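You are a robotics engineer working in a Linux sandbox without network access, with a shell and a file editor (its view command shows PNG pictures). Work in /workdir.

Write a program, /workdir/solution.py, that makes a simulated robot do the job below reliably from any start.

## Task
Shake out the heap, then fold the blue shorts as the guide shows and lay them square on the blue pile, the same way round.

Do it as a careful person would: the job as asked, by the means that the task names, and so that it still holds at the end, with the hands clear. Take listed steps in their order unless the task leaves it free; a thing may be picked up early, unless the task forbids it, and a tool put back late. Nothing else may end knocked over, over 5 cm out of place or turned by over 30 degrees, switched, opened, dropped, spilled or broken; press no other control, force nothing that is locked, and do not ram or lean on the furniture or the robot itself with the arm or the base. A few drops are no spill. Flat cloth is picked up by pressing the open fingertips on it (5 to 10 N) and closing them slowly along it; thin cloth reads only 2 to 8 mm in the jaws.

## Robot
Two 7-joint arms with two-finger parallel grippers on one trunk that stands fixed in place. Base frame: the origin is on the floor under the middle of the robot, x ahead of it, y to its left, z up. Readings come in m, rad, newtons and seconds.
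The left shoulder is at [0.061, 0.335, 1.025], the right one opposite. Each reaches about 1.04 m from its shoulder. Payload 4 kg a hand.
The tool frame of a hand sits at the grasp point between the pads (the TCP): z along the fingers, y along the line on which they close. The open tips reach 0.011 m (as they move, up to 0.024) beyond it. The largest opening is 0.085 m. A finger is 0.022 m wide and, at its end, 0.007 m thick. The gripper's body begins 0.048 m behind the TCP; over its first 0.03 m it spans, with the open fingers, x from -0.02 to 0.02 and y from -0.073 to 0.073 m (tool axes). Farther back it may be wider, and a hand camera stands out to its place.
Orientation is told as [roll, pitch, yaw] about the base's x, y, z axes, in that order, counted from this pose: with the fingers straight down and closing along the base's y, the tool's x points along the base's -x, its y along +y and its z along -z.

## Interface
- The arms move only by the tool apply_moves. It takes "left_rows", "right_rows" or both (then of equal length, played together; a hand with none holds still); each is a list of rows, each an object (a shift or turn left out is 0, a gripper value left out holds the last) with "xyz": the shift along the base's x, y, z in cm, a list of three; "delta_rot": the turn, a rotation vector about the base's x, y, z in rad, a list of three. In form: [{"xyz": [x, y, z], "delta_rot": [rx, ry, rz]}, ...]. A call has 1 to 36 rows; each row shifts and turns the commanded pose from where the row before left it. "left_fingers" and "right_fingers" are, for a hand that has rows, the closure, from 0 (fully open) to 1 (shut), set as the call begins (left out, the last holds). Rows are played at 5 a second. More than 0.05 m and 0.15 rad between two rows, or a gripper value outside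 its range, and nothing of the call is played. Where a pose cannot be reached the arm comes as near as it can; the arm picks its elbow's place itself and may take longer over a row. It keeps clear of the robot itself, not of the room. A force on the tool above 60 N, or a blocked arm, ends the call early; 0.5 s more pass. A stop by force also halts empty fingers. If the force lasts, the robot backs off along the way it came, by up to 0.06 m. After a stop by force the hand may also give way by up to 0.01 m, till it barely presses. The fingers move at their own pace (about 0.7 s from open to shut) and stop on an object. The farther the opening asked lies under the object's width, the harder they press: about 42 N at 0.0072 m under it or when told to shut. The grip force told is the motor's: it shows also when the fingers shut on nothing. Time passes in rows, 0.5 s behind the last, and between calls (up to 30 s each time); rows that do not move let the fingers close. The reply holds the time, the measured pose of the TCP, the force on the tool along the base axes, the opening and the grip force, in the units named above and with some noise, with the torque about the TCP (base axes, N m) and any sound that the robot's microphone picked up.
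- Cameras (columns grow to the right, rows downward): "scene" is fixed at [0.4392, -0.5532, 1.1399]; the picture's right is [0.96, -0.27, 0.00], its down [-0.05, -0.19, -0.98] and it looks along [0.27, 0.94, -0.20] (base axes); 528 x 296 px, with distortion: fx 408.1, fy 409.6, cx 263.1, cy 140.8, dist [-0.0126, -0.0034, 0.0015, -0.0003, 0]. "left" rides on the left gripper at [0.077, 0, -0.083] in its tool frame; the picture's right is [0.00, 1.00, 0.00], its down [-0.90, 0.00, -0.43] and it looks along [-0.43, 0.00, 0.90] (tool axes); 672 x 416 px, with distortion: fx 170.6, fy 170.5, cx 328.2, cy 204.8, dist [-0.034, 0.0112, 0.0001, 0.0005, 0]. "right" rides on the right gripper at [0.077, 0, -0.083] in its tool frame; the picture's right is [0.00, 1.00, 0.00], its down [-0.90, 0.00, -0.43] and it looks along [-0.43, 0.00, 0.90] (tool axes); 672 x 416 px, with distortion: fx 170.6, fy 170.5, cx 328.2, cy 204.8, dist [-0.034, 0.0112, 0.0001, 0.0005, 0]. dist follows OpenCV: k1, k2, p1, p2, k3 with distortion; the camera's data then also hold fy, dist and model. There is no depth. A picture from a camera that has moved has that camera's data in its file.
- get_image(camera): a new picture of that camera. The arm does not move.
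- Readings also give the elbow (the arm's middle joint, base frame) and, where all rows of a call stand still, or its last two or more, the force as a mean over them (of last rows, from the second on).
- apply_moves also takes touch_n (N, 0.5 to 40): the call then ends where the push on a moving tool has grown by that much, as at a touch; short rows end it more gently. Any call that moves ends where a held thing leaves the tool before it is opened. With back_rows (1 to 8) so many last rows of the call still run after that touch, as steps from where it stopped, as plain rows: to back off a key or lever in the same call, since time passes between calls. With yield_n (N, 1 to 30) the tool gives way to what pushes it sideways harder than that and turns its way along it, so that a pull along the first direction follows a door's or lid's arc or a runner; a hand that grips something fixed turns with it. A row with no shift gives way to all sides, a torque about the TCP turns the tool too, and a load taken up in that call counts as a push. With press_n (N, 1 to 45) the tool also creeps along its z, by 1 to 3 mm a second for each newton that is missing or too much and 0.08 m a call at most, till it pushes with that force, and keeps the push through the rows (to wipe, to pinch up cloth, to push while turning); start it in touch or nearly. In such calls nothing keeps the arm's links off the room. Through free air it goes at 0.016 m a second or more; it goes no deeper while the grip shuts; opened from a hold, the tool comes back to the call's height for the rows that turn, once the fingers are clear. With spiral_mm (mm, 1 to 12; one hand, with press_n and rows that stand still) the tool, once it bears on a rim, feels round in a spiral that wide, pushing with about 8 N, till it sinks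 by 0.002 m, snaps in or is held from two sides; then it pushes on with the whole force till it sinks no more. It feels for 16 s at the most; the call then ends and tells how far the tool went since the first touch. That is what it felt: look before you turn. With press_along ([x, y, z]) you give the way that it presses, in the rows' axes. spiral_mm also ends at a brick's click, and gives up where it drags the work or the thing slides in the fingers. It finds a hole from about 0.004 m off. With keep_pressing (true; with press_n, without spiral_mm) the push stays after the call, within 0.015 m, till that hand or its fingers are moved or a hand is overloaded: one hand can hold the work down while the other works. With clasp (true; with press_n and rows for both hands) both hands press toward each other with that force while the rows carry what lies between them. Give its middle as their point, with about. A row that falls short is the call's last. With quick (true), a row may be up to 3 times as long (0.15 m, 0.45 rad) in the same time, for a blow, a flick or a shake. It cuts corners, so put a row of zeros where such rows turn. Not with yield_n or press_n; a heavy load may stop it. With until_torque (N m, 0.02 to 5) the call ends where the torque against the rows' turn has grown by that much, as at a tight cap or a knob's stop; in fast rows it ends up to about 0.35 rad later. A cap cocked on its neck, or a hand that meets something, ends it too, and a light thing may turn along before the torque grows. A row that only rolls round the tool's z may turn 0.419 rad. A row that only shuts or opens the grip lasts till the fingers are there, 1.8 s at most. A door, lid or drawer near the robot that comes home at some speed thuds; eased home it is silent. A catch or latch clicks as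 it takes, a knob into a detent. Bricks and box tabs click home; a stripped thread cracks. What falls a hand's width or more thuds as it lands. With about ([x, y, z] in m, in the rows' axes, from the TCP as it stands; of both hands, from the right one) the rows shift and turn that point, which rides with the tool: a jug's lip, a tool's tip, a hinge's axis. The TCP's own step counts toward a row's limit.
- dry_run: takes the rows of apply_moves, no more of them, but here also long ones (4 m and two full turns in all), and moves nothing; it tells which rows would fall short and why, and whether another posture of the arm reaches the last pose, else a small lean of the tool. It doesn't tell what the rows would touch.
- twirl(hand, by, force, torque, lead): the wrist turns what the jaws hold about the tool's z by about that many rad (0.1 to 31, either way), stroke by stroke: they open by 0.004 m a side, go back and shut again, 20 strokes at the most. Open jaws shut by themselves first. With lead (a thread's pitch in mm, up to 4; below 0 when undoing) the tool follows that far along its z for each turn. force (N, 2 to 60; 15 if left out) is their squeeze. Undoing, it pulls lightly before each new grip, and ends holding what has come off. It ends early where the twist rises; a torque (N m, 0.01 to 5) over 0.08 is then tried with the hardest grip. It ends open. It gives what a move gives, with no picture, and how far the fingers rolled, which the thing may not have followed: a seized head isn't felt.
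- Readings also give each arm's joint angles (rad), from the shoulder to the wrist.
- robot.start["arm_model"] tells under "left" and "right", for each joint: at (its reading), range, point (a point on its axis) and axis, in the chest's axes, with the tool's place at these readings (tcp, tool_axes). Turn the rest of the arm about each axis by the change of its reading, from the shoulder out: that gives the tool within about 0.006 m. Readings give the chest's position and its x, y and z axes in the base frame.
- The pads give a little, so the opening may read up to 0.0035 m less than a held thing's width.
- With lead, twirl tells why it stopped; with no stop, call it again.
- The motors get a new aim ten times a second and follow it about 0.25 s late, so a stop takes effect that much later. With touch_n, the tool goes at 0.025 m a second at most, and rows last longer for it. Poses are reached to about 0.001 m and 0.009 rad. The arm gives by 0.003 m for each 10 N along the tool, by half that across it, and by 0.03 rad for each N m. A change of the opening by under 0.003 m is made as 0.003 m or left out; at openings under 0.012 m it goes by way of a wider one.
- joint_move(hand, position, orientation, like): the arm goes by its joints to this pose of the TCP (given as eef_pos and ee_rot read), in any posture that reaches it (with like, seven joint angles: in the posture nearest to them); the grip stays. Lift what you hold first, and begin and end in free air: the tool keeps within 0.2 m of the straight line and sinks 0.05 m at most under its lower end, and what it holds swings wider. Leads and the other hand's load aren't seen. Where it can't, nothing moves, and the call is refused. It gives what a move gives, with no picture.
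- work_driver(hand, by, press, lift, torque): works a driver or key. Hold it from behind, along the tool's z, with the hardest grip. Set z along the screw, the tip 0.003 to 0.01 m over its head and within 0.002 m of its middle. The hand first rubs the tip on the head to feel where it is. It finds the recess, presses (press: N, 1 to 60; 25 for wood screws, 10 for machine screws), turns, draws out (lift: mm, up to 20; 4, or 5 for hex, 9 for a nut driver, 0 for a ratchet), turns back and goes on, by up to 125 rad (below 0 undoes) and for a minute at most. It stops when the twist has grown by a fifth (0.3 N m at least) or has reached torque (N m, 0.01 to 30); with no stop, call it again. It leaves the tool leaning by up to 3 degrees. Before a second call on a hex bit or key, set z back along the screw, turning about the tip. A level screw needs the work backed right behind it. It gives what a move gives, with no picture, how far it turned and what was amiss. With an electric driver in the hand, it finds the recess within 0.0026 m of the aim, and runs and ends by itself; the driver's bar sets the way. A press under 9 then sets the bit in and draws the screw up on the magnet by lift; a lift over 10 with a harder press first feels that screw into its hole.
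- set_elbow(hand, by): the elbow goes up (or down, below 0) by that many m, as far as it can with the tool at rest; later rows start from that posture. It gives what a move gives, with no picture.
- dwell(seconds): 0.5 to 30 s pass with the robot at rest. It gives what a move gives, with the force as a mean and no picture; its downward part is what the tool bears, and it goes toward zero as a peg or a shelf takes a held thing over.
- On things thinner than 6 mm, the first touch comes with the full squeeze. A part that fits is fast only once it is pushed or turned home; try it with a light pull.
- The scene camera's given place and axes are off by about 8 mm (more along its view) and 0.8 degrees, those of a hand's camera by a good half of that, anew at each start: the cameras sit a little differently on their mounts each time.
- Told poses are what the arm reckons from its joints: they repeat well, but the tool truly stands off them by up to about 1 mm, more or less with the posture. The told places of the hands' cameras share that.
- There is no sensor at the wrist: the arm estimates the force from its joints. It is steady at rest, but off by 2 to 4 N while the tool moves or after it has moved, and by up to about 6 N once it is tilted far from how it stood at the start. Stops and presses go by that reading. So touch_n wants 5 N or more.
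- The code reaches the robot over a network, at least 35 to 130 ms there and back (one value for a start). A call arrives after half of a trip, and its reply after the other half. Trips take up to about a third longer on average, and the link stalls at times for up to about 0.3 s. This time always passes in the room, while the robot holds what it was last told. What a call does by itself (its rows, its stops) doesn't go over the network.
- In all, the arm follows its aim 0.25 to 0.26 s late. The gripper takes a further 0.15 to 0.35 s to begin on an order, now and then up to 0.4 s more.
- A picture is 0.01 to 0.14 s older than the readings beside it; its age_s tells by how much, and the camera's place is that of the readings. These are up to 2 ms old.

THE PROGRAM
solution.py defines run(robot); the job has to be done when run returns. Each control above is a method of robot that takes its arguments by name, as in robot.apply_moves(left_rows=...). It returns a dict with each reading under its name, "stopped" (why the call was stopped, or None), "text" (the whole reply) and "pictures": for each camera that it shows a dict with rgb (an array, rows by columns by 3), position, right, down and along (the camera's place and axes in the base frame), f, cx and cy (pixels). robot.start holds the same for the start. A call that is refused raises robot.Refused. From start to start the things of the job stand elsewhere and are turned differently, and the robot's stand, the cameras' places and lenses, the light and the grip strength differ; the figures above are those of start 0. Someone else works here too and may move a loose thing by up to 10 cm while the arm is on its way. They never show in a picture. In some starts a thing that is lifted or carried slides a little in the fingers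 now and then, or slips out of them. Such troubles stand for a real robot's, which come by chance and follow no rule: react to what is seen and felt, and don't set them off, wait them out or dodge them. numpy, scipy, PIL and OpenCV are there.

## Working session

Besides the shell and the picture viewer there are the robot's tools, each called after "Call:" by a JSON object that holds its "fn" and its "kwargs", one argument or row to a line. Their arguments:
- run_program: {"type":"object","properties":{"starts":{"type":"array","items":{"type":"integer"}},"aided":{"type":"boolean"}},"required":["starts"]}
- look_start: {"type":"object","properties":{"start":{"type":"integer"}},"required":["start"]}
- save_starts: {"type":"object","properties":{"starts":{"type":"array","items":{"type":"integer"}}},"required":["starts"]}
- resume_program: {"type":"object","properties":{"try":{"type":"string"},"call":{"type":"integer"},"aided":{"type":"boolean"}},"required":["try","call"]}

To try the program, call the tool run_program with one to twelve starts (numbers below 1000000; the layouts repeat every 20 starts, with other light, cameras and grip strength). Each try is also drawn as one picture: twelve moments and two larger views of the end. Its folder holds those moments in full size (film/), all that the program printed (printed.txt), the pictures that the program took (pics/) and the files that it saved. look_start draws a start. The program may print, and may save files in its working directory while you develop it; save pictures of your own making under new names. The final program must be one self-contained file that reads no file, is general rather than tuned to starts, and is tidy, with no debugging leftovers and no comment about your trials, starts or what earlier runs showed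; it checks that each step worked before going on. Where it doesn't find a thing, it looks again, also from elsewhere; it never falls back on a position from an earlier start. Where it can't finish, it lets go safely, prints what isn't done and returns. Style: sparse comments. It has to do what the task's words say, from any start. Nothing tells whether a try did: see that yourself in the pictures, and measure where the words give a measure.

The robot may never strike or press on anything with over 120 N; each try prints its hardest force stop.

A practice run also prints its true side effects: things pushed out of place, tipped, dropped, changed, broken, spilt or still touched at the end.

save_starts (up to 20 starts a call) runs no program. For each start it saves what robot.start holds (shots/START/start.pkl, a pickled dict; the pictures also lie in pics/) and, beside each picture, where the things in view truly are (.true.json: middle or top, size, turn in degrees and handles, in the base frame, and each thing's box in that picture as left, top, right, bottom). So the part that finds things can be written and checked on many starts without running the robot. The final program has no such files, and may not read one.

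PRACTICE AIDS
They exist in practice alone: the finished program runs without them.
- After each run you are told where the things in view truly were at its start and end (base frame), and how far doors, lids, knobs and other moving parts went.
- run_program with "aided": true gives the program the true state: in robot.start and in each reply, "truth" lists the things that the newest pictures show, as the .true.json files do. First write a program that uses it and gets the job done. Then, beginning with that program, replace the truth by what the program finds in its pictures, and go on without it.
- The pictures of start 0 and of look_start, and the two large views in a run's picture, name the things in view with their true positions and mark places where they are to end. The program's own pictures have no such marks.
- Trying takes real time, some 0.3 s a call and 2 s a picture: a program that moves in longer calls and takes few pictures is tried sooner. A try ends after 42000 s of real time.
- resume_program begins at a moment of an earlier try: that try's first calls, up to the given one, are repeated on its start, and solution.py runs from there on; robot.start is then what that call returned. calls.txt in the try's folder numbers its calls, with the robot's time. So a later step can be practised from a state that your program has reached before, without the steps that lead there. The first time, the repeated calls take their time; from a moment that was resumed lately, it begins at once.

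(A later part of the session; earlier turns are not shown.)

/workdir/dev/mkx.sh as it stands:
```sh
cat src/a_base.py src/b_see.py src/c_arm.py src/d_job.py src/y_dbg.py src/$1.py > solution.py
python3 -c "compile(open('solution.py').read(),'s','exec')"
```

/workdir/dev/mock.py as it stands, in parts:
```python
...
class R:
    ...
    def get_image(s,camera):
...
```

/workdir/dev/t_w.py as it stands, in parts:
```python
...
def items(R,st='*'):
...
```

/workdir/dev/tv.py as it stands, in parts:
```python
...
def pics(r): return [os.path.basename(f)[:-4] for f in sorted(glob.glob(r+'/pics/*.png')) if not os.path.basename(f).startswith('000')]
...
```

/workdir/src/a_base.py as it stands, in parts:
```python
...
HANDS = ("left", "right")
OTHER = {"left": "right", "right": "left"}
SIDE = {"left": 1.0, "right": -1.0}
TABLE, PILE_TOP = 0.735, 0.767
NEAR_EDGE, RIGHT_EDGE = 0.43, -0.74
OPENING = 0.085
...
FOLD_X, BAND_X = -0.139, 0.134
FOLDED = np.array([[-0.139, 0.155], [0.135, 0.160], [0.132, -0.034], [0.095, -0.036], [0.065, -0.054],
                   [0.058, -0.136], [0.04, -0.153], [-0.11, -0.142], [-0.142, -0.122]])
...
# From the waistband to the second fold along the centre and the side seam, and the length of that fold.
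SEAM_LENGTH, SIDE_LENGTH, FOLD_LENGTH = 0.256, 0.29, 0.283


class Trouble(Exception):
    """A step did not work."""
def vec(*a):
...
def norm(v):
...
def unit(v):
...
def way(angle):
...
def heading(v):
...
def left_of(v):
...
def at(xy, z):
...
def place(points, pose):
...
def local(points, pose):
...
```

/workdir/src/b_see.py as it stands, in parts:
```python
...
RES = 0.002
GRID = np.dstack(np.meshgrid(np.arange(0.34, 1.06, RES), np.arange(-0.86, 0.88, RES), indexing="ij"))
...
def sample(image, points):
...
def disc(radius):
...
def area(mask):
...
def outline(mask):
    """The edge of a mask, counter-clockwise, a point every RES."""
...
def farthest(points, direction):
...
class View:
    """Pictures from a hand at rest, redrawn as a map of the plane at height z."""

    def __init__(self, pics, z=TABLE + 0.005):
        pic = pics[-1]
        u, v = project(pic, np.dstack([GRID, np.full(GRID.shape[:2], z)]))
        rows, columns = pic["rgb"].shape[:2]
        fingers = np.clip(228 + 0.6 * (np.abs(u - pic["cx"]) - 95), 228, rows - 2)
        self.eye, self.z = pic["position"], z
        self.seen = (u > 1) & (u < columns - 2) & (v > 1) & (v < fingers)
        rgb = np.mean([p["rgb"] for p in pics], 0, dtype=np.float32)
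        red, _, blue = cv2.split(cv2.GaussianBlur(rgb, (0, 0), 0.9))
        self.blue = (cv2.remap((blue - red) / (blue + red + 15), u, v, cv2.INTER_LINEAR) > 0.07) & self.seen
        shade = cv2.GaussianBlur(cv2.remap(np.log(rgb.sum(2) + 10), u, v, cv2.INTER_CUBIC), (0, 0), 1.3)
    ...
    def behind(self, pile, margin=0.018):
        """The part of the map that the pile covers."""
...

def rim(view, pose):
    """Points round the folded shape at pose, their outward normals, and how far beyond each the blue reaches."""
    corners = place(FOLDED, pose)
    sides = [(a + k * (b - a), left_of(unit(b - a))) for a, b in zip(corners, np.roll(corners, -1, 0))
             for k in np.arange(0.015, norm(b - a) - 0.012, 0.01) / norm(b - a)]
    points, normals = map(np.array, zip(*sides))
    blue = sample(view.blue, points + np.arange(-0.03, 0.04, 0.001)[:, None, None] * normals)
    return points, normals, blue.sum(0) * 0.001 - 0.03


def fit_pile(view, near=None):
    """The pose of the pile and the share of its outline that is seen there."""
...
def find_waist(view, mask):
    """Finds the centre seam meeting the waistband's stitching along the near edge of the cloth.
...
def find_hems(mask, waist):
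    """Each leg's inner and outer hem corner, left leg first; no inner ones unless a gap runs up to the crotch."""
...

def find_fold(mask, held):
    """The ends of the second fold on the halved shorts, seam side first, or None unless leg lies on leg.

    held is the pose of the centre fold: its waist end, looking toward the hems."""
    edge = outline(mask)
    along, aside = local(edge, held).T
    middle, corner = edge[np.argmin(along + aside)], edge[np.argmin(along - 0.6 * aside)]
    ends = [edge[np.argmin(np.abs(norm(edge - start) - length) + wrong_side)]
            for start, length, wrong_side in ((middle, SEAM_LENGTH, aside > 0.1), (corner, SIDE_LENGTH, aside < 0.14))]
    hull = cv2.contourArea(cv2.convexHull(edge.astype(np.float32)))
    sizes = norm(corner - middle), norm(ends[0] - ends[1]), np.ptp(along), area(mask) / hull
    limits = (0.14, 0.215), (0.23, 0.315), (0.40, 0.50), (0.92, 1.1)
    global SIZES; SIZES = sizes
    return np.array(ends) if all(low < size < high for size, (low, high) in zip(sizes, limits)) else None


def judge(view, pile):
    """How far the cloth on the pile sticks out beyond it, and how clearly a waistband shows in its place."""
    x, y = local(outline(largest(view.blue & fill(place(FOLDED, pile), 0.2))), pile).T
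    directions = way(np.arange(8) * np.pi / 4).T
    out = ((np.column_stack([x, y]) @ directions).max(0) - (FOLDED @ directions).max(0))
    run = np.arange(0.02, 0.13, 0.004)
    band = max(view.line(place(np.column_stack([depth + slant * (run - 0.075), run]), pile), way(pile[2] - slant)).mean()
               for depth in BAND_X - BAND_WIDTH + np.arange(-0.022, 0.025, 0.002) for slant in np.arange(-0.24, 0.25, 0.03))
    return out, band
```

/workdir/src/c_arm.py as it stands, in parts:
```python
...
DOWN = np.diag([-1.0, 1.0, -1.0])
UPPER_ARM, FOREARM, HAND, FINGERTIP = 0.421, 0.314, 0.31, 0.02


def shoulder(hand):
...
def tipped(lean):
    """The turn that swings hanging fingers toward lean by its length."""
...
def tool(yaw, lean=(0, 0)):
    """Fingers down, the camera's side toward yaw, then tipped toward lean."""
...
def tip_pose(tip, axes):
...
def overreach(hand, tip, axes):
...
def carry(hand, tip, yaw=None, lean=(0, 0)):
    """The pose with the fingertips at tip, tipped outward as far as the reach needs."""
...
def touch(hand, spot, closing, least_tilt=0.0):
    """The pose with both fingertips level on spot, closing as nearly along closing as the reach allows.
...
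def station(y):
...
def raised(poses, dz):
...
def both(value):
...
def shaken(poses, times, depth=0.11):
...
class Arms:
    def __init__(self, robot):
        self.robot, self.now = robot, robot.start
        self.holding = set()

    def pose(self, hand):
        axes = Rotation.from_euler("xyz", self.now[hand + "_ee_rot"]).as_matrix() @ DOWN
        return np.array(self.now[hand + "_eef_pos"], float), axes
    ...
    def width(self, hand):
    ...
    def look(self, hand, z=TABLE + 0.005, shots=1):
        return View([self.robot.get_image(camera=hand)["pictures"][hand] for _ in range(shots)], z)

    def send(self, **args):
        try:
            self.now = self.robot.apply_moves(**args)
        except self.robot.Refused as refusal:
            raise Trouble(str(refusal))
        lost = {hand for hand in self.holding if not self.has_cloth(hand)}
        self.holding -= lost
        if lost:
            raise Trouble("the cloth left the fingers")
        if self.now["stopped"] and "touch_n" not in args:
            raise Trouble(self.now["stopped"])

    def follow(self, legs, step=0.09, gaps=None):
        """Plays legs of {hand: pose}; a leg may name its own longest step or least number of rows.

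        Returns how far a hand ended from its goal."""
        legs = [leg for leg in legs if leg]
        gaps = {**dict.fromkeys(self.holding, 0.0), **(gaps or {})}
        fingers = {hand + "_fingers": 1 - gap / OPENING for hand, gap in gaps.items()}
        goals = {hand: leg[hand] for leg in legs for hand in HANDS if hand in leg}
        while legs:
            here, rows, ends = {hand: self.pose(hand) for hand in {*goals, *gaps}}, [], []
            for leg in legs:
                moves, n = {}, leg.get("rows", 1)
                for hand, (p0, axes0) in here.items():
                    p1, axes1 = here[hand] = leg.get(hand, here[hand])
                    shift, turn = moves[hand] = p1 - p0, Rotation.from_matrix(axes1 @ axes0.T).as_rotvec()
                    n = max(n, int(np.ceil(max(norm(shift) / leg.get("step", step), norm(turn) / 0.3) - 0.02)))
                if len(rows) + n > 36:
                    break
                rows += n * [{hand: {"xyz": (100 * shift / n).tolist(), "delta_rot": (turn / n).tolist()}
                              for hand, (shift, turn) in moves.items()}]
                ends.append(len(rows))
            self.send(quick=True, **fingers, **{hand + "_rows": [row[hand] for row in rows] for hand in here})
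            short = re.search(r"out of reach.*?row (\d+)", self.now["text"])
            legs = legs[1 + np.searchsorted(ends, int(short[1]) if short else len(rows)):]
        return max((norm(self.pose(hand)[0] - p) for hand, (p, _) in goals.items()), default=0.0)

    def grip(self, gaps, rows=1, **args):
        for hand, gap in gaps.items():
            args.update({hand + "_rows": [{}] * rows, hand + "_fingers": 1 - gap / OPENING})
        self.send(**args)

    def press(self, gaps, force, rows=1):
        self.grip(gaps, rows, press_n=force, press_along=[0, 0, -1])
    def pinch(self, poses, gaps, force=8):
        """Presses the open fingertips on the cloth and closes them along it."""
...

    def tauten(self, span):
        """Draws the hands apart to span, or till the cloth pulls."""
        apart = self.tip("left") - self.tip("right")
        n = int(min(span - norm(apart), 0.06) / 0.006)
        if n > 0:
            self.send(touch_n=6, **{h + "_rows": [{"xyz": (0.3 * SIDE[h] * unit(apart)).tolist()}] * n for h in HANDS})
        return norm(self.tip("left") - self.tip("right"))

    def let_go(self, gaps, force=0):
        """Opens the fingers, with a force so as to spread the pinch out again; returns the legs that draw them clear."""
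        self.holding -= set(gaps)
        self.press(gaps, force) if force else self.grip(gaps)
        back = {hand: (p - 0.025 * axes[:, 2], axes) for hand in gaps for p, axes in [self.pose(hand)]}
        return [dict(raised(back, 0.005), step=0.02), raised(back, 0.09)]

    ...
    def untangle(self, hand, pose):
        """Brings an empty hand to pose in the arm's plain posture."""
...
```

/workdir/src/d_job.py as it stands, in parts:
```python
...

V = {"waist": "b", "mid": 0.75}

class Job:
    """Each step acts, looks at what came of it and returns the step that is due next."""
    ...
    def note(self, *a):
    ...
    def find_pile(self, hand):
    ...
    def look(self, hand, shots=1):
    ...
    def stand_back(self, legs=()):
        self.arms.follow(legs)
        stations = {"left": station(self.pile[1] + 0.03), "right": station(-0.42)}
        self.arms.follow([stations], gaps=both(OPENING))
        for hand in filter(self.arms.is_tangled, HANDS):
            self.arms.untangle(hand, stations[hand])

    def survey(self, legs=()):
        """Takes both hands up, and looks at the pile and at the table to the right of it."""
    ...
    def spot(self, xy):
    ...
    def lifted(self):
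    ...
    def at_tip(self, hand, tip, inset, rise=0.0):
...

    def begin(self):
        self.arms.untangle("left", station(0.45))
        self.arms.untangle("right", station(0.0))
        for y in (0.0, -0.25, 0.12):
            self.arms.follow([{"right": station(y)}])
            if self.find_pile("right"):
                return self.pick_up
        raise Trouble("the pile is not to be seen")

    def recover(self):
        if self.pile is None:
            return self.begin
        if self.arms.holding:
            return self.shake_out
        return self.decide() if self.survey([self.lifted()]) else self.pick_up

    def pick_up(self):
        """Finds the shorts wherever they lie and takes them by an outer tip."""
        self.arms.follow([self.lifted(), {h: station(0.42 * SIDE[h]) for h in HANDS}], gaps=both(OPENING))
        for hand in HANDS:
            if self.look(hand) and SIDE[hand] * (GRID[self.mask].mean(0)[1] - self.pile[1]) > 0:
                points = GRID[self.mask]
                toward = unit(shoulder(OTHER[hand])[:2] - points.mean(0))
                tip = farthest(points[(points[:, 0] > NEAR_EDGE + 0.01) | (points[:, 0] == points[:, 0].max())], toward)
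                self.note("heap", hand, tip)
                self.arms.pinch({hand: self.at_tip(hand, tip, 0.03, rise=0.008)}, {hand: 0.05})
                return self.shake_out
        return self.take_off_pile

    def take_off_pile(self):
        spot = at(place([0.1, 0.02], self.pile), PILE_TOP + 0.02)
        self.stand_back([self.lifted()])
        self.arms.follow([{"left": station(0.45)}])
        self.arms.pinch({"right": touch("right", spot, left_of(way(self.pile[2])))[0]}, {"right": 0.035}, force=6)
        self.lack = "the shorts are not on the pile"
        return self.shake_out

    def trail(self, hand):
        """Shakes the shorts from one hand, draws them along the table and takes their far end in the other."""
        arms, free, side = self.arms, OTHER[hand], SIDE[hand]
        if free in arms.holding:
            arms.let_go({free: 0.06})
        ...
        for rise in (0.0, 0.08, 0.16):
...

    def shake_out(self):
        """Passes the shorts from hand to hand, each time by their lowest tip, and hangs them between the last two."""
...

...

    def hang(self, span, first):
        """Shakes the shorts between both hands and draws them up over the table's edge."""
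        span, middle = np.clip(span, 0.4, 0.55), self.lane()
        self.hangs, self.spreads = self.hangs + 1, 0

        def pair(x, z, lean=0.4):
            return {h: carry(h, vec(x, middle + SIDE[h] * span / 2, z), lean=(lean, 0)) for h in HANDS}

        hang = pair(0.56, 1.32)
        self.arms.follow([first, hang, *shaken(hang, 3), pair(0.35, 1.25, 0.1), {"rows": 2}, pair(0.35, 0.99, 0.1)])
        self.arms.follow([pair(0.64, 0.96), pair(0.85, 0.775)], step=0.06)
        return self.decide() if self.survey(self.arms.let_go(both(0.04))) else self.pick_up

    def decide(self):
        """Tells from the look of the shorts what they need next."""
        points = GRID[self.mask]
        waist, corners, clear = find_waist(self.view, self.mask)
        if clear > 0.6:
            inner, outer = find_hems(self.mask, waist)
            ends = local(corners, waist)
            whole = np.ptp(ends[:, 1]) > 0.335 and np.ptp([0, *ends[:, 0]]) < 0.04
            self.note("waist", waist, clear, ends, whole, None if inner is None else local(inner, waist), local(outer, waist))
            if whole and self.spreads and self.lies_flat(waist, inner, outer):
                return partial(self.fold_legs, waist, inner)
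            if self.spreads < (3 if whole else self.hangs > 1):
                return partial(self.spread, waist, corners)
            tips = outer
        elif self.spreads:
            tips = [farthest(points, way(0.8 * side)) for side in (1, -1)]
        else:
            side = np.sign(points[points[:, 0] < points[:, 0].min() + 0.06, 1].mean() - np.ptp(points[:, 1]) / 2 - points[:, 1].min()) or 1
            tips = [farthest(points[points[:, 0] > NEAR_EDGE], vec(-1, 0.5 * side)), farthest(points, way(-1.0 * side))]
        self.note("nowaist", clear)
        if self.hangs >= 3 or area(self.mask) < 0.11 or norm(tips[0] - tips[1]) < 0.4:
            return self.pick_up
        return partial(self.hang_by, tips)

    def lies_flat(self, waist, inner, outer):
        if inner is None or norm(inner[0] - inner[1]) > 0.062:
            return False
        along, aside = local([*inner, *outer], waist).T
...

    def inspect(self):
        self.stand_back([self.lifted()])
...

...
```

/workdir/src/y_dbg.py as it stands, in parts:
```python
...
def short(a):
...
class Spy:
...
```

View /workdir/v/b.png

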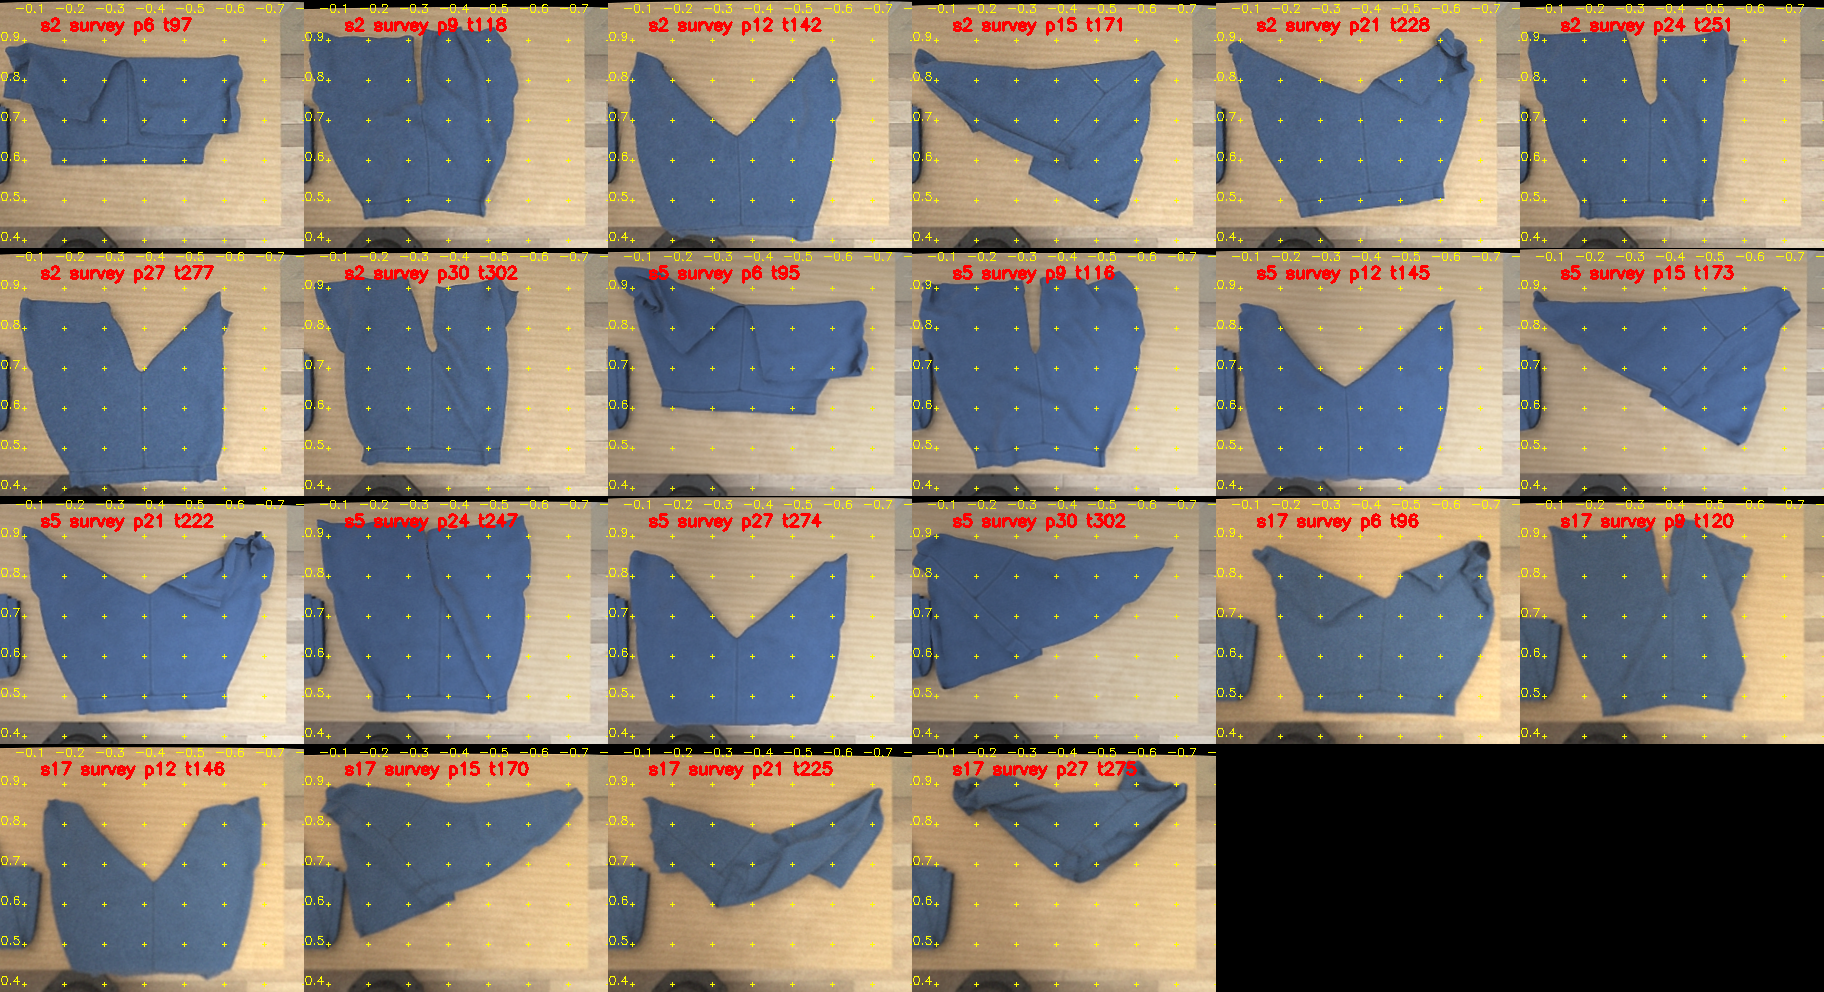

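```bash
cd /workdir && mkdir -p src_019 && cp src/*.py src_019/ && python3 - <<'EOF'
def sub(path, old, new):
    s=open(path).read(); assert s.count(old)==1,(path,old,s.count(old)); open(path,'w').write(s.replace(old,new))
def between(path, a, b, new):
    s=open(path).read(); i=s.index(a); j=s.index(b,i) if b else len(s); open(path,'w').write(s[:i]+new+s[j:])

B='src/b_see.py'
sub(B,'''def rim(view, pose):''','''def shift_between(first, second):
    """How far the cloth in the second view lies from where it lies in the first; both are from one place."""
    common = cv2.erode((first.seen & second.seen).astype(np.uint8), disc(0.03)) * (norm(GRID - first.eye[:2]) < 0.27)
    images = [cv2.GaussianBlur(view.blue.astype(np.float32), (0, 0), 3) for view in (first, second)]
    try:
        match, warp = cv2.findTransformECC(*images, np.eye(2, 3, dtype=np.float32), cv2.MOTION_TRANSLATION,
                                           (cv2.TERM_CRITERIA_COUNT, 30, 0), common, 1)
    except cv2.error:
        return None
    return warp[::-1, 2] * RES if match > 0.97 else None


def rim(view, pose):''')
between(B,'def find_fold(','def judge(','''def find_fold(mask, held):
    """The ends of the second fold on the halved shorts, seam side first, or None unless leg lies on leg.

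    held is the pose of the centre fold: its waist end, looking toward the hems."""
    edge = outline(mask)
    along, aside = local(edge, held).T
    seam = (aside < 0.06) & (along > 0.06) & (along < 0.27)
    if seam.sum() < 80:
        return None
    slope, offset = np.polyfit(along[seam], aside[seam], 1)
    along, aside = local(edge, vec(*place([0, offset], held), held[2] + slope)).T
    middle, corner = edge[np.argmin(along + aside)], edge[np.argmin(along - 0.6 * aside)]
    near = np.argmin(np.abs(norm(edge - middle) - SEAM_LENGTH) + (aside > 0.1))
    off_square, off_corner = along - along[near], norm(edge - corner) - SIDE_LENGTH
    ends = edge[[near, np.argmin(np.abs(off_square + off_corner) + (aside < 0.14))]]
    hull = cv2.contourArea(cv2.convexHull(edge.astype(np.float32)))
    sizes = norm(corner - middle), norm(ends[0] - ends[1]), np.ptp(along), area(mask) / hull
    limits = (0.14, 0.215), (0.245, 0.315), (0.40, 0.50), (0.92, 1.1)
    global SIZES; SIZES = (*sizes, slope, off_corner[np.argmin(np.abs(off_square) + (aside < 0.14))], local(middle, held))
    return ends if all(low < size < high for size, (low, high) in zip(sizes, limits)) else None


''')
sub(B,'''    """Pictures from a hand at rest, redrawn as a map of the plane at height z."""

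    def __init__(self, pics, z=TABLE + 0.005):
        pic = pics[-1]
''','''    """Pictures from a hand at rest, redrawn as a map of the plane at height z; error is that of the camera's place."""

    def __init__(self, pics, z=TABLE + 0.005, error=0.0):
        pic = dict(pics[-1], position=np.asarray(pics[-1]["position"]) - error)
''')

C='src/c_arm.py'
sub(C,'''        self.holding = set()

''','''        self.holding = set()
        self.camera_error = both(np.zeros(3))

''')
sub(C,'''        return View([self.robot.get_image(camera=hand)["pictures"][hand] for _ in range(shots)], z)
''','''        pics = [self.robot.get_image(camera=hand)["pictures"][hand] for _ in range(shots)]
        return View(pics, z, self.pose(hand)[1] @ self.camera_error[hand])

    def calibrate(self, hand, turn=1.1):
        """Turns the camera on the spot above the pile: what the pile seems to shift by is the camera's own error."""
        views = []
        for yaw in (turn * SIDE[hand], -turn * SIDE[hand]):
            axes = tool(yaw, 0.15 * way(yaw))
            self.follow([{hand: (vec(0.58, 0.07 * SIDE[hand], 1.18) - axes @ CAMERA, axes)}, {"rows": 3}])
            views.append(self.look(hand, PILE_TOP))
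        shift = shift_between(*views)
        if shift is None or norm(shift) > 0.035:
            return False
        error = left_of(shift) / (2 * np.sin(turn * SIDE[hand]))
        self.camera_error[hand] = self.camera_error[hand] + at(error, 0) @ tool(0, (0.15, 0))
        return True
''')
sub(C,'''UPPER_ARM, FOREARM, HAND, FINGERTIP = 0.421, 0.314, 0.31, 0.02
''','''UPPER_ARM, FOREARM, HAND, FINGERTIP = 0.421, 0.314, 0.31, 0.02
CAMERA = vec(0.077, 0, -0.083)
''')
sub(C,'''        if self.now["stopped"] and "touch_n" not in args:
            raise Trouble(self.now["stopped"])
''','''        stopped = self.now["stopped"]
        if stopped and "touch_n" not in args and "left the tool" not in stopped:
            raise Trouble(stopped)
        return not stopped
''')
between(C,'''            self.send(quick=True''','''        return max((norm(self.pose''','''            played = self.send(quick=True, **fingers, **{hand + "_rows": [row[hand] for row in rows] for hand in here})
            cut = re.search(r"(?:stopped in|out of reach.*?) row (\\d+)", self.now["text"])
            legs = legs[played + np.searchsorted(ends, int(cut[1]) if cut else len(rows)):]
''')
sub(C,'''        self.send(**args)

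    def press''','''        self.send(**args) or self.send(**args)

    def press''')
between(C,'''    def tauten(''','''    def let_go(''','''    def tauten(self, span):
        """Draws the hands apart to span, or till the cloth pulls; returns the span that leaves it just slack."""
        apart = self.tip("left") - self.tip("right")
        n = int(min(span - norm(apart), 0.14) / 0.01)
        if n > 0:
            self.send(touch_n=5, **{h + "_rows": [{"xyz": (0.5 * SIDE[h] * unit(apart)).tolist()}] * n for h in HANDS})
        return norm(self.tip("left") - self.tip("right")) - 0.008

''')

D='src/d_job.py'
sub(D,'V = {"waist": "b", "mid": 0.75}','V = {}')
sub(D,'''self.arms.follow([stations], gaps=both(OPENING))''','''self.arms.follow([stations, {"rows": 2}], gaps=both(OPENING))''')
between(D,'    def begin(self):','    def take_off_pile(','''    def begin(self):
        arms = self.arms
        arms.untangle("left", station(0.45))
        arms.untangle("right", station(0.0))
        for y in (0.0, -0.25, 0.12):
            arms.follow([{"right": station(y)}])
            if self.find_pile("right"):
                break
        else:
            raise Trouble("the pile is not to be seen")
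        for hand in HANDS[::-1]:
            arms.calibrate(hand) or arms.calibrate(hand, 0.9)
            arms.follow([{hand: station(0.42 * SIDE[hand])}])
        self.note("calib", arms.camera_error)
        return self.pick_up

    def recover(self):
        if self.pile is None:
            return self.begin
        if self.arms.holding:
            return self.shake_out
        return self.decide() if self.survey([self.lifted()]) else self.pick_up

    def pick_up(self):
        """Finds the shorts wherever they lie and takes them by an outer tip."""
        self.arms.follow([self.lifted(), {h: station(0.42 * SIDE[h]) for h in HANDS}], gaps=both(OPENING))
        for hand in HANDS:
            if self.look(hand) and SIDE[hand] * (GRID[self.mask].mean(0)[1] - self.pile[1]) > 0:
                points = GRID[self.mask]
                spokes = points - points.mean(0)
                far = norm(points - shoulder(hand)[:2]) > 0.95
                off_table = (points[:, 0] < NEAR_EDGE + 0.02) | (points[:, 1] < RIGHT_EDGE + 0.01)
                toward = unit(shoulder(OTHER[hand])[:2] - points.mean(0))
                return partial(self.take, hand, points[np.argmax(norm(spokes) + 0.5 * spokes @ toward - far - off_table)])
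        return self.take_off_pile

    def take(self, hand, tip):
        self.note("heap", hand, tip)
        self.arms.pinch({hand: self.at_tip(hand, tip, 0.028, rise=0.008)}, {hand: 0.05})
        return self.shake_out

''')
between(D,'    def trail(self, hand):','    def shake_out(','''    def trail(self, hand, length=1.0):
        """Shakes the shorts from one hand, draws them along the table and takes their far end in the other."""
        arms, free, side = self.arms, OTHER[hand], SIDE[hand]
        if free in arms.holding:
            arms.let_go({free: 0.06})
        here, y = arms.tip(hand)[:2], self.pile[1]
        over, start = vec(0.58, y + 0.33 * side), vec(0.52, y + 0.11 * side, 1.42)
        end = at(start + length * ((vec(0.72, 0.71, 0) if side > 0 else vec(0.88, -0.68, 0)) - start), 0.93 - 0.15 * (1 - length))
        hang = {hand: carry(hand, at(over, 1.5))}
        rising = [{hand: carry(hand, at(here + k * (over - here), z))} for k, z in ((0.1, 1.25), (0.5, 1.47))]
        rising[0][free] = carry(free, vec(0.62, -0.62 * side, 1.12))
        arms.follow([self.lifted(), *rising, hang, *shaken(hang, 3), {hand: carry(hand, start)}, {"rows": 2},
                     *({hand: carry(hand, start + k * (end - start)), "step": 0.07} for k in (0.5, 1))], gaps={free: OPENING})
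        eye = vec(0.46, y + 0.2 * side * length, 1.04), tool(0.6 * side, 0.5 * way(0.6 * side))
        for rise in (0.0, 0.08, 0.16):
            arms.follow([{hand: carry(hand, end + vec(0, 0, rise)), free: eye}])
            if self.look(free):
                tip = farthest(GRID[self.mask], unit(start - end)[:2])
                if not sample(self.view.behind(self.pile, 0.03), [tip])[0]:
                    break
        else:
            raise Trouble("the trailing end is not to be seen")
        self.note("trailed", tip, rise, length)
        if norm(tip - shoulder(free)[:2]) > 0.97 and length == 1.0:
            return self.trail(hand, 0.7)
        arms.pinch({free: self.at_tip(free, tip, 0.018)}, {free: 0.045})

''')
between(D,'    def hang(self, span, first):','    def inspect(self):','''    def hang(self, span, first):
        """Shakes the shorts between both hands and draws them up over the table's edge."""
        span, middle = np.clip(span, 0.35, 0.52), self.lane()
        self.hangs, self.spreads = self.hangs + 1, 0

        def pair(x, z, lean=0.4):
            return {h: carry(h, vec(x, middle + SIDE[h] * span / 2, z), lean=(lean, 0)) for h in HANDS}

        self.arms.follow([first, pair(0.56, 1.32), {"rows": 1}])
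        span = self.arms.tauten(0.585)
        self.note("span", span)
        hang = pair(0.56, 1.32)
        self.arms.follow([*shaken(hang, 3), pair(0.35, 1.25, 0.1), {"rows": 2}, pair(0.35, 0.99, 0.1)])
        self.arms.follow([pair(0.64, 0.96), pair(0.86, 0.775)], step=0.06)
        return self.decide() if self.survey(self.arms.let_go(both(0.04))) else self.pick_up

    def decide(self):
        """Tells from the look of the shorts what they need next."""
        points = GRID[self.mask]
        waist, corners, clear = find_waist(self.view, self.mask)
        if clear > 0.6:
            inner, tips = find_hems(self.mask, waist)
            ends = local(corners, waist)
            whole = np.ptp(ends[:, 1]) > 0.335 and np.ptp([0, *ends[:, 0]]) < 0.04
            self.note("waist", waist, clear, ends, whole, None if inner is None else local(inner, waist), local(tips, waist))
            if whole and self.spreads and self.lies_flat(waist, inner, tips):
                return partial(self.fold_legs, waist, inner)
            if whole and self.spreads < 3:
                return partial(self.spread, waist, corners)
            if not self.spreads:
                return partial(self.take, "right", corners[np.abs(ends[:, 1]).argmax()])
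        elif self.spreads or np.mean(points[:, 0] < NEAR_EDGE + 0.012) > 0.012:
            tips = [farthest(points, way(0.8 * side)) for side in (1, -1)]
        else:
            nearest = points[points[:, 0] < points[:, 0].min() + 0.06, 1].mean()
            side = 1 if 2 * nearest > points[:, 1].min() + points[:, 1].max() else -1
            tips = [farthest(points[points[:, 0] > NEAR_EDGE], vec(-1, 0.5 * side)), farthest(points, way(-1.0 * side))]
        self.note("nowaist", clear)
        if self.hangs >= 3 or area(self.mask) < 0.11 or norm(tips[0] - tips[1]) < 0.4:
            return self.pick_up
        return partial(self.hang_by, tips)

    def lies_flat(self, waist, inner, outer):
        if inner is None or norm(inner[0] - inner[1]) > 0.068:
            return False
        along, aside = local([*inner, *outer], waist).T
        return along[:2].min() > 0.39 and along[2:].min() > 0.405 and np.abs(aside[2:] - aside[:2]).min() > 0.21

    def spread(self, waist, corners):
        """Takes the waistband by its ends, shakes the shorts and lays them out with the legs pointing away."""
        arms, middle = self.arms, self.lane()
        self.spreads += 1
        along, across = way(waist[2]), left_of(way(waist[2]))
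        spots = {h: corner + 0.022 * along - SIDE[h] * 0.018 * across for h, corner in zip(HANDS, corners)}
        arms.pinch({h: touch(h, self.spot(spots[h]), along)[0] for h in HANDS}, both(0.045), force=9)
        span = min(norm(spots["left"] - spots["right"]) + 0.003, 0.335)
        # The lane runs a little toward the left arm, which has to reach across.
        lane = vec(0.485, middle, V.get("skew", 1.0) * (-0.31 - middle))

        def pair(x, z, lean=0.5, **leg):
            tips = {h: at(place([x, SIDE[h] * span / 2], lane), z) for h in HANDS}
            return {**{h: carry(h, tips[h], lane[2] - np.pi / 2, lean * way(lane[2])) for h in HANDS}, **leg}

        hang = pair(0.12, 1.36)
        arms.follow([raised({h: arms.pose(h) for h in HANDS}, 0.06), pair(0.12, 1.1), hang, *shaken(hang, 2), pair(0.12, 1.3, rows=3),
                     pair(0.38, 1.25, rows=3), pair(0.38, 1.14, step=0.14), pair(0.19, 0.94, step=0.05),
                     pair(0.0, TABLE + 0.012, lean=0.0, step=0.04)])
        return self.decide() if self.survey(arms.let_go(both(0.045), force=4)) else self.pick_up

    def fold_legs(self, waist, inner):
        """Lifts the shorts by their centre line, so that leg hangs on leg, and lays them down beside the pile."""
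        arms = self.arms
        axis = unit(inner.mean(0) - waist[:2])
        astride = inner[0] - inner[1] + 0.045 * left_of(axis)
        spots = {"left": waist[:2] + 0.024 * axis, "right": inner.mean(0) - 0.022 * axis}
        gaps = {"left": V.get("gap1", 0.048), "right": min(OPENING, norm(astride))}
        grips = {"left": touch("left", self.spot(spots["left"]), way(1.07), 0.9),
                 "right": touch("right", self.spot(spots["right"]), astride, 0.55)}
        self.note("fold1", spots, gaps, [g[1:] for g in grips.values()])
        arms.pinch({h: g[0] for h, g in grips.items()}, gaps, force=10)
        if min(map(arms.width, HANDS)) < 0.003:
            return self.decide() if self.survey(arms.let_go(gaps, force=4)) else self.pick_up
        span = norm(spots["left"] - spots["right"]) + 0.008 - gaps["left"] / 2 * abs(left_of(way(grips["left"][1])) @ axis)
        begin, finish = heading(-axis) % (2 * np.pi), 1.0
        end = vec(0.625, min(place(FOLDED, self.pile)[:, 1].min() - 0.055, -0.16))
        travel = min(1.02 - norm(end - shoulder("left")[:2]), 0.25)

        def line(tip, angle, hem_z, leans=(0.7, 0.55), **leg):
            hem = at(tip[:2] - np.sqrt(span ** 2 - (hem_z - tip[2]) ** 2) * way(angle), hem_z)
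            done = np.clip((begin - angle) / (begin - finish), 0, 1)
            for h, p, lean in zip(HANDS, (tip, hem), leans):
                yaw = grips[h][1]
                leg[h] = carry(h, p, yaw + done * (finish - np.pi - yaw), lean * way(yaw + done * (finish - np.pi / 2 - yaw)))
            return leg

        def landing(k, step=0.045):
            height = k * k * (3 - 2 * k)
            tip = at(end + k * travel * way(finish - np.pi / 2), TABLE + 0.02 + 0.175 * height)
            return line(tip, finish + 0.24 * k, TABLE + 0.018 + 0.272 * height, (0.6, 0.3), step=step)

        hang = line(vec(0.62, -0.18, 1.12), 2.0, 1.12)
        arms.follow([line(at(spots["left"] + vec(0, 0.05), 0.83), begin - 0.12, 0.87, step=0.05),
                     line(vec(0.51, -0.24, 1.0), 2.7, 1.08), hang, *shaken(hang, 2, 0.06)])
        self.note("hang1")
        arms.follow([line(at(end + vec(0.06, -0.02), 1.0), finish + 0.35, 1.08), landing(1, 0.07), *map(landing, (0.7, 0.25, 0))])
        held = vec(*place([0.024, 0.02], vec(*arms.tip("left")[:2], finish)), finish + np.pi)
        return partial(self.fold_onto_pile, held) if self.survey(arms.let_go(both(0.03))) else self.pick_up

    def fold_onto_pile(self, held, gap=0.075):
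        """Lifts the halved shorts by the line of the second fold and lays them on the pile, waistband on top."""
        arms = self.arms
        ends = find_fold(self.mask, held)
        self.note("fold2", held, ends, SIZES)
        if ends is None:
            return self.pick_up
        across = unit(ends[0] - ends[1])
        spots = {"left": ends[0] - 0.028 * across, "right": ends[1] + 0.036 * across}
        lying = vec(*(spots["left"] - LEFT_GRIP * across), heading(-left_of(across)))
        arms.pinch({h: touch(h, self.spot(spots[h]), way(lying[2]))[0] for h in HANDS}, both(gap), force=10)
        if min(map(arms.width, HANDS)) < 0.0055:
            found = self.survey(arms.let_go(both(gap), force=4))
            return partial(self.fold_onto_pile, held, OPENING) if found and gap < OPENING else self.pick_up
        span = norm(spots["left"] - spots["right"]) + 0.008
        left = LEFT_GRIP - (FOLD_LENGTH - norm(ends[0] - ends[1])) / 2

        def pair(pose, x, z, roll, **leg):
            yaw = pose[2] - np.pi / 2
            # The wrists stay before the middle of the trunk, where the elbows need to bend least.
            aslant = roll * np.clip(-3 * place([-0.4, 0], pose)[1], -0.2, 0.2)
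            axes = tipped(roll * way(pose[2])) @ tool(yaw, aslant * way(yaw))
            for h, y in zip(HANDS, (left, left - span)):
                tip = at(place([x, y], pose), z)
                leg[h] = carry(h, tip, yaw, roll * way(pose[2])) if overreach(h, tip, axes) else tip_pose(tip, axes)
            return leg

        hang = pair(lying, 0.0, 1.08, 0.0)
        arms.follow([pair(lying, 0.0, 0.85, 0.0, step=0.04), hang, *shaken(hang, 1, 0.05), pair(self.pile, 0.1, 1.08, 0.3)], step=0.07)
        self.note("hang2", span, [arms.width(h) * 1000 for h in HANDS])
        if min(map(arms.width, HANDS)) < 0.0048:
            raise Trouble("a leg dropped out of the fingers")
        x0, x1, z0, z1 = BAND_X + 0.04, FOLD_X + gap / 2 - 0.012, PILE_TOP + 0.235, PILE_TOP + 0.018
        miss = arms.follow([pair(self.pile, x0, z0 + 0.03, 0.3), {"rows": 2},
                            *(pair(self.pile, x0 + k * (x1 - x0), z0 + k * (z1 - z0), 0.3 + 0.72 * k) for k in (0, 0.5, 1))], step=0.035)
        self.note("laid2", miss)
        arms.let_go(both(0.028))
        self.laid += 1
        self.lack = "the shorts lie on the pile, but not neatly"
        arms.follow([pair(self.pile, x1 - 0.042, z1 + 0.006, 0.94, step=0.02), pair(self.pile, x1 - 0.03, z1 + 0.1, 0.6),
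                     pair(self.pile, x1 + 0.05, z1 + 0.16, 0.1)])
        return self.smooth

''')
sub('src/a_base.py','SEAM_LENGTH, SIDE_LENGTH, FOLD_LENGTH = 0.256, 0.29, 0.283\n','SEAM_LENGTH, SIDE_LENGTH, FOLD_LENGTH = 0.256, 0.29, 0.283\nLEFT_GRIP = 0.124\n')
EOF
cat > src/z_cal.py <<'EOF'


def run(robot):
    spy = Spy(robot, 400)
    job = Job(spy)
    arms = job.arms
    job.begin()
    out = []
    for hand in HANDS:
        arms.follow([{hand: station(job.pile[1] + 0.03), OTHER[hand]: station(-0.42 * SIDE[hand])}, {"rows": 2}])
        pic = spy.get_image(camera=hand)["pictures"][hand]
        t = [t for t in spy.truth if t["name"].startswith("folded") and t["centre"][2] > 0.75][0]
        true = vec(*t["centre"][:2], np.radians(t["yaw"] + 90))
        for e in (0.0, arms.pose(hand)[1] @ arms.camera_error[hand]):
            pose, fit = fit_pile(View([pic], PILE_TOP - 0.007, e))
            out.append((local(pose[:2], true) * 1000).round(1).tolist() + [round(pose[2] - true[2], 3)])
        arms.follow([{hand: station(0.42 * SIDE[hand])}])
    print(out, short({h: e * 1000 for h, e in arms.camera_error.items()}), spy.n)
EOF
sh dev/mkx.sh z_cal
```

```text
(no output)
```

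Call:
{"fn": "run_program", "kwargs": {
  "starts": [0,1,2,3,6,7,9,16,19,10],
  "aided": true
}}

```text
start 0: the program ran to its end; ended at 46 s after 20 calls; force stops 0; side effects: none; picture: runs/020_start0/film.png
truly, at the start (base frame, m): blue shorts middle [0.641, 0.435, 0.767], its own corners (two of the hem, then the upper outer ends) [[0.619, 0.484, 0.736], [0.604, 0.354, 0.736], [0.617, 0.365, 0.763], [0.591, 0.42, 0.737]], the middle of its top edge [0.672, 0.358, 0.803], 21% lying open; folded blue shorts middle [0.688, -0.013, 0.759], turned -66.0 degrees; folded blue shorts middle [0.669, -0.005, 0.743], turned -67.0 degrees
truly, at the end (base frame, m): blue shorts middle [0.641, 0.435, 0.767], its own corners (two of the hem, then the upper outer ends) [[0.619, 0.484, 0.736], [0.604, 0.354, 0.736], [0.617, 0.365, 0.763], [0.591, 0.42, 0.737]], the middle of its top edge [0.672, 0.358, 0.803], 21% lying open
[[5.3, -2.0, np.float64(-0.014)], [3.6, 0.2, np.float64(-0.012)], [3.2, -2.2, np.float64(-0.017)], [3.0, 1.2, np.float64(-0.017)]] {'left': [2.544, 1.466, 0.385], 'right': [1.462, 2.916, 0.221]} 20

start 1: the program ran to its end; ended at 46 s after 20 calls; force stops 0; side effects: none; picture: runs/020_start1/film.png
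truly, at the start (base frame, m): blue shorts middle [0.641, 0.435, 0.767], its own corners (two of the hem, then the upper outer ends) [[0.62, 0.484, 0.736], [0.604, 0.354, 0.736], [0.617, 0.365, 0.763], [0.591, 0.42, 0.737]], the middle of its top edge [0.672, 0.358, 0.803], 21% lying open; folded blue shorts middle [0.639, -0.03, 0.759], turned -91.0 degrees; folded blue shorts middle [0.628, -0.035, 0.743], turned -92.0 degrees
truly, at the end (base frame, m): blue shorts middle [0.641, 0.435, 0.767], its own corners (two of the hem, then the upper outer ends) [[0.62, 0.484, 0.736], [0.604, 0.354, 0.736], [0.617, 0.365, 0.763], [0.591, 0.42, 0.737]], the middle of its top edge [0.672, 0.358, 0.803], 21% lying open
[[0.5, 6.9, np.float64(-0.014)], [3.3, 1.4, np.float64(-0.015)], [1.9, -2.3, np.float64(-0.015)], [3.1, 1.0, np.float64(-0.016)]] {'left': [-2.633, -5.31, -0.398], 'right': [-1.357, 3.167, -0.205]} 20

start 2: the program ran to its end; ended at 47 s after 21 calls; force stops 0; side effects: none; picture: runs/020_start2/film.png
truly, at the start (base frame, m): blue shorts middle [0.641, 0.435, 0.767], its own corners (two of the hem, then the upper outer ends) [[0.62, 0.484, 0.736], [0.604, 0.354, 0.736], [0.617, 0.365, 0.763], [0.591, 0.42, 0.737]], the middle of its top edge [0.672, 0.358, 0.803], 21% lying open; folded blue shorts middle [0.668, 0.08, 0.759], turned -83.0 degrees; folded blue shorts middle [0.659, 0.079, 0.743], turned -84.0 degrees
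truly, at the end (base frame, m): blue shorts middle [0.641, 0.435, 0.767], its own corners (two of the hem, then the upper outer ends) [[0.62, 0.484, 0.736], [0.604, 0.354, 0.736], [0.617, 0.365, 0.763], [0.591, 0.42, 0.737]], the middle of its top edge [0.672, 0.358, 0.803], 21% lying open
[[3.3, 1.6, np.float64(-0.004)], [2.2, -0.3, np.float64(-0.005)], [-0.4, 7.0, np.float64(-0.004)], [1.5, 1.1, np.float64(-0.003)]] {'left': [0.896, -1.889, 0.135], 'right': [-2.576, -5.701, -0.389]} 21

start 3: the program ran to its end; ended at 47 s after 20 calls; force stops 0; side effects: none; picture: runs/020_start3/film.png
truly, at the start (base frame, m): blue shorts middle [0.641, 0.435, 0.767], its own corners (two of the hem, then the upper outer ends) [[0.619, 0.484, 0.736], [0.604, 0.354, 0.736], [0.617, 0.365, 0.763], [0.591, 0.42, 0.737]], the middle of its top edge [0.672, 0.358, 0.803], 21% lying open; folded blue shorts middle [0.653, -0.045, 0.759], turned -97.0 degrees; folded blue shorts middle [0.642, -0.041, 0.743], turned -98.0 degrees
truly, at the end (base frame, m): blue shorts middle [0.641, 0.435, 0.767], its own corners (two of the hem, then the upper outer ends) [[0.619, 0.484, 0.736], [0.604, 0.354, 0.736], [0.617, 0.365, 0.763], [0.591, 0.42, 0.737]], the middle of its top edge [0.672, 0.358, 0.803], 21% lying open
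[[7.5, 6.2, np.float64(-0.014)], [3.6, 3.2, np.float64(-0.015)], [7.5, 4.0, np.float64(-0.022)], [3.7, 1.0, np.float64(-0.023)]] {'left': [4.091, -2.437, 0.618], 'right': [4.021, -2.561, 0.608]} 20

start 6: the program ran to its end; ended at 46 s after 20 calls; force stops 0; side effects: none; picture: runs/020_start6/film.png
truly, at the start (base frame, m): blue shorts middle [0.641, 0.435, 0.767], its own corners (two of the hem, then the upper outer ends) [[0.62, 0.484, 0.736], [0.604, 0.354, 0.736], [0.617, 0.365, 0.763], [0.591, 0.42, 0.737]], the middle of its top edge [0.672, 0.358, 0.803], 21% lying open; folded blue shorts middle [0.682, -0.024, 0.759], turned -81.0 degrees; folded blue shorts middle [0.673, -0.023, 0.743], turned -82.0 degrees
truly, at the end (base frame, m): blue shorts middle [0.641, 0.435, 0.767], its own corners (two of the hem, then the upper outer ends) [[0.62, 0.484, 0.736], [0.604, 0.354, 0.736], [0.617, 0.365, 0.763], [0.591, 0.42, 0.737]], the middle of its top edge [0.672, 0.358, 0.803], 21% lying open
[[1.1, 8.9, np.float64(-0.02)], [2.1, 1.1, np.float64(-0.019)], [6.9, 5.6, np.float64(-0.015)], [2.2, 1.6, np.float64(-0.014)]] {'left': [-2.085, -7.65, -0.315], 'right': [4.081, -4.566, 0.617]} 20

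start 7: the program ran to its end; ended at 47 s after 20 calls; force stops 0; side effects: none; picture: runs/020_start7/film.png
truly, at the start (base frame, m): blue shorts middle [0.641, 0.435, 0.767], its own corners (two of the hem, then the upper outer ends) [[0.619, 0.484, 0.736], [0.604, 0.354, 0.736], [0.617, 0.365, 0.763], [0.591, 0.42, 0.737]], the middle of its top edge [0.672, 0.358, 0.803], 21% lying open; folded blue shorts middle [0.668, 0.022, 0.759], turned -94.0 degrees; folded blue shorts middle [0.656, 0.02, 0.743], turned -95.0 degrees
truly, at the end (base frame, m): blue shorts middle [0.641, 0.435, 0.767], its own corners (two of the hem, then the upper outer ends) [[0.619, 0.484, 0.736], [0.604, 0.354, 0.736], [0.617, 0.365, 0.763], [0.591, 0.42, 0.737]], the middle of its top edge [0.672, 0.358, 0.803], 21% lying open
[[10.7, 4.8, np.float64(-0.014)], [2.7, -0.4, np.float64(-0.015)], [7.1, 0.4, np.float64(-0.006)], [3.4, 0.2, np.float64(-0.006)]] {'left': [8.132, -4.663, 1.229], 'right': [3.637, 0.121, 0.55]} 20

start 9: the program ran to its end; ended at 47 s after 20 calls; force stops 0; side effects: none; picture: runs/020_start9/film.png
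truly, at the start (base frame, m): blue shorts middle [0.641, 0.435, 0.767], its own corners (two of the hem, then the upper outer ends) [[0.619, 0.484, 0.736], [0.604, 0.354, 0.736], [0.617, 0.365, 0.763], [0.591, 0.42, 0.737]], the middle of its top edge [0.672, 0.358, 0.803], 21% lying open; folded blue shorts middle [0.662, -0.026, 0.759], turned -85.0 degrees; folded blue shorts middle [0.653, -0.028, 0.743], turned -86.0 degrees
truly, at the end (base frame, m): blue shorts middle [0.641, 0.435, 0.767], its own corners (two of the hem, then the upper outer ends) [[0.619, 0.484, 0.736], [0.604, 0.354, 0.736], [0.617, 0.365, 0.763], [0.591, 0.42, 0.737]], the middle of its top edge [0.672, 0.358, 0.803], 21% lying open
[[4.0, -3.5, np.float64(-0.016)], [2.0, 0.6, np.float64(-0.018)], [6.3, -0.7, np.float64(-0.013)], [3.9, 0.9, np.float64(-0.014)]] {'left': [2.344, 3.82, 0.354], 'right': [2.545, 1.161, 0.385]} 20

start 16: the program ran to its end; ended at 45 s after 20 calls; force stops 0; side effects: none; picture: runs/020_start16/film.png
truly, at the start (base frame, m): blue shorts middle [0.641, 0.435, 0.767], its own corners (two of the hem, then the upper outer ends) [[0.62, 0.484, 0.736], [0.604, 0.354, 0.736], [0.617, 0.365, 0.763], [0.591, 0.42, 0.737]], the middle of its top edge [0.672, 0.358, 0.803], 21% lying open; folded blue shorts middle [0.666, -0.045, 0.759], turned -103.0 degrees; folded blue shorts middle [0.66, -0.038, 0.743], turned -104.0 degrees
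truly, at the end (base frame, m): blue shorts middle [0.641, 0.435, 0.767], its own corners (two of the hem, then the upper outer ends) [[0.62, 0.484, 0.736], [0.604, 0.354, 0.736], [0.617, 0.365, 0.763], [0.591, 0.42, 0.737]], the middle of its top edge [0.672, 0.358, 0.803], 21% lying open
[[-3.3, 4.3, np.float64(-0.013)], [2.2, 2.1, np.float64(-0.012)], [2.7, 2.0, np.float64(-0.014)], [3.1, 1.5, np.float64(-0.012)]] {'left': [-4.934, -3.46, -0.746], 'right': [-0.1, -0.66, -0.015]} 20

start 19: the program ran to its end; ended at 44 s after 20 calls; force stops 0; side effects: none; picture: runs/020_start19/film.png
truly, at the start (base frame, m): blue shorts middle [0.641, 0.435, 0.767], its own corners (two of the hem, then the upper outer ends) [[0.619, 0.484, 0.736], [0.604, 0.354, 0.736], [0.617, 0.365, 0.763], [0.591, 0.42, 0.737]], the middle of its top edge [0.672, 0.358, 0.803], 21% lying open; folded blue shorts middle [0.659, 0.049, 0.759], turned -99.0 degrees; folded blue shorts middle [0.65, 0.054, 0.743], turned -100.0 degrees
truly, at the end (base frame, m): blue shorts middle [0.641, 0.435, 0.767], its own corners (two of the hem, then the upper outer ends) [[0.619, 0.484, 0.736], [0.604, 0.354, 0.736], [0.617, 0.365, 0.763], [0.591, 0.42, 0.737]], the middle of its top edge [0.672, 0.358, 0.803], 21% lying open
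[[13.8, 5.6, np.float64(-0.003)], [4.4, 1.8, np.float64(-0.003)], [8.8, 2.8, np.float64(-0.012)], [3.8, 1.0, np.float64(-0.011)]] {'left': [9.821, -2.41, 1.484], 'right': [5.04, -0.88, 0.762]} 20

start 10: the program ran to its end; ended at 47 s after 20 calls; force stops 0; side effects: none; picture: runs/020_start10/film.png
truly, at the start (base frame, m): blue shorts middle [0.641, 0.435, 0.767], its own corners (two of the hem, then the upper outer ends) [[0.62, 0.484, 0.736], [0.604, 0.354, 0.736], [0.617, 0.365, 0.763], [0.591, 0.42, 0.737]], the middle of its top edge [0.672, 0.358, 0.803], 21% lying open; folded blue shorts middle [0.664, -0.012, 0.759], turned -76.0 degrees; folded blue shorts middle [0.653, -0.009, 0.743], turned -77.0 degrees
truly, at the end (base frame, m): blue shorts middle [0.641, 0.435, 0.767], its own corners (two of the hem, then the upper outer ends) [[0.62, 0.484, 0.736], [0.604, 0.354, 0.736], [0.617, 0.365, 0.763], [0.591, 0.42, 0.737]], the middle of its top edge [0.672, 0.358, 0.803], 21% lying open
[[2.4, 1.6, np.float64(-0.015)], [2.4, -0.1, np.float64(-0.014)], [0.1, -0.1, np.float64(-0.01)], [2.5, 0.7, np.float64(-0.01)]] {'left': [-0.445, -1.627, -0.067], 'right': [-2.135, 1.286, -0.323]} 20
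```

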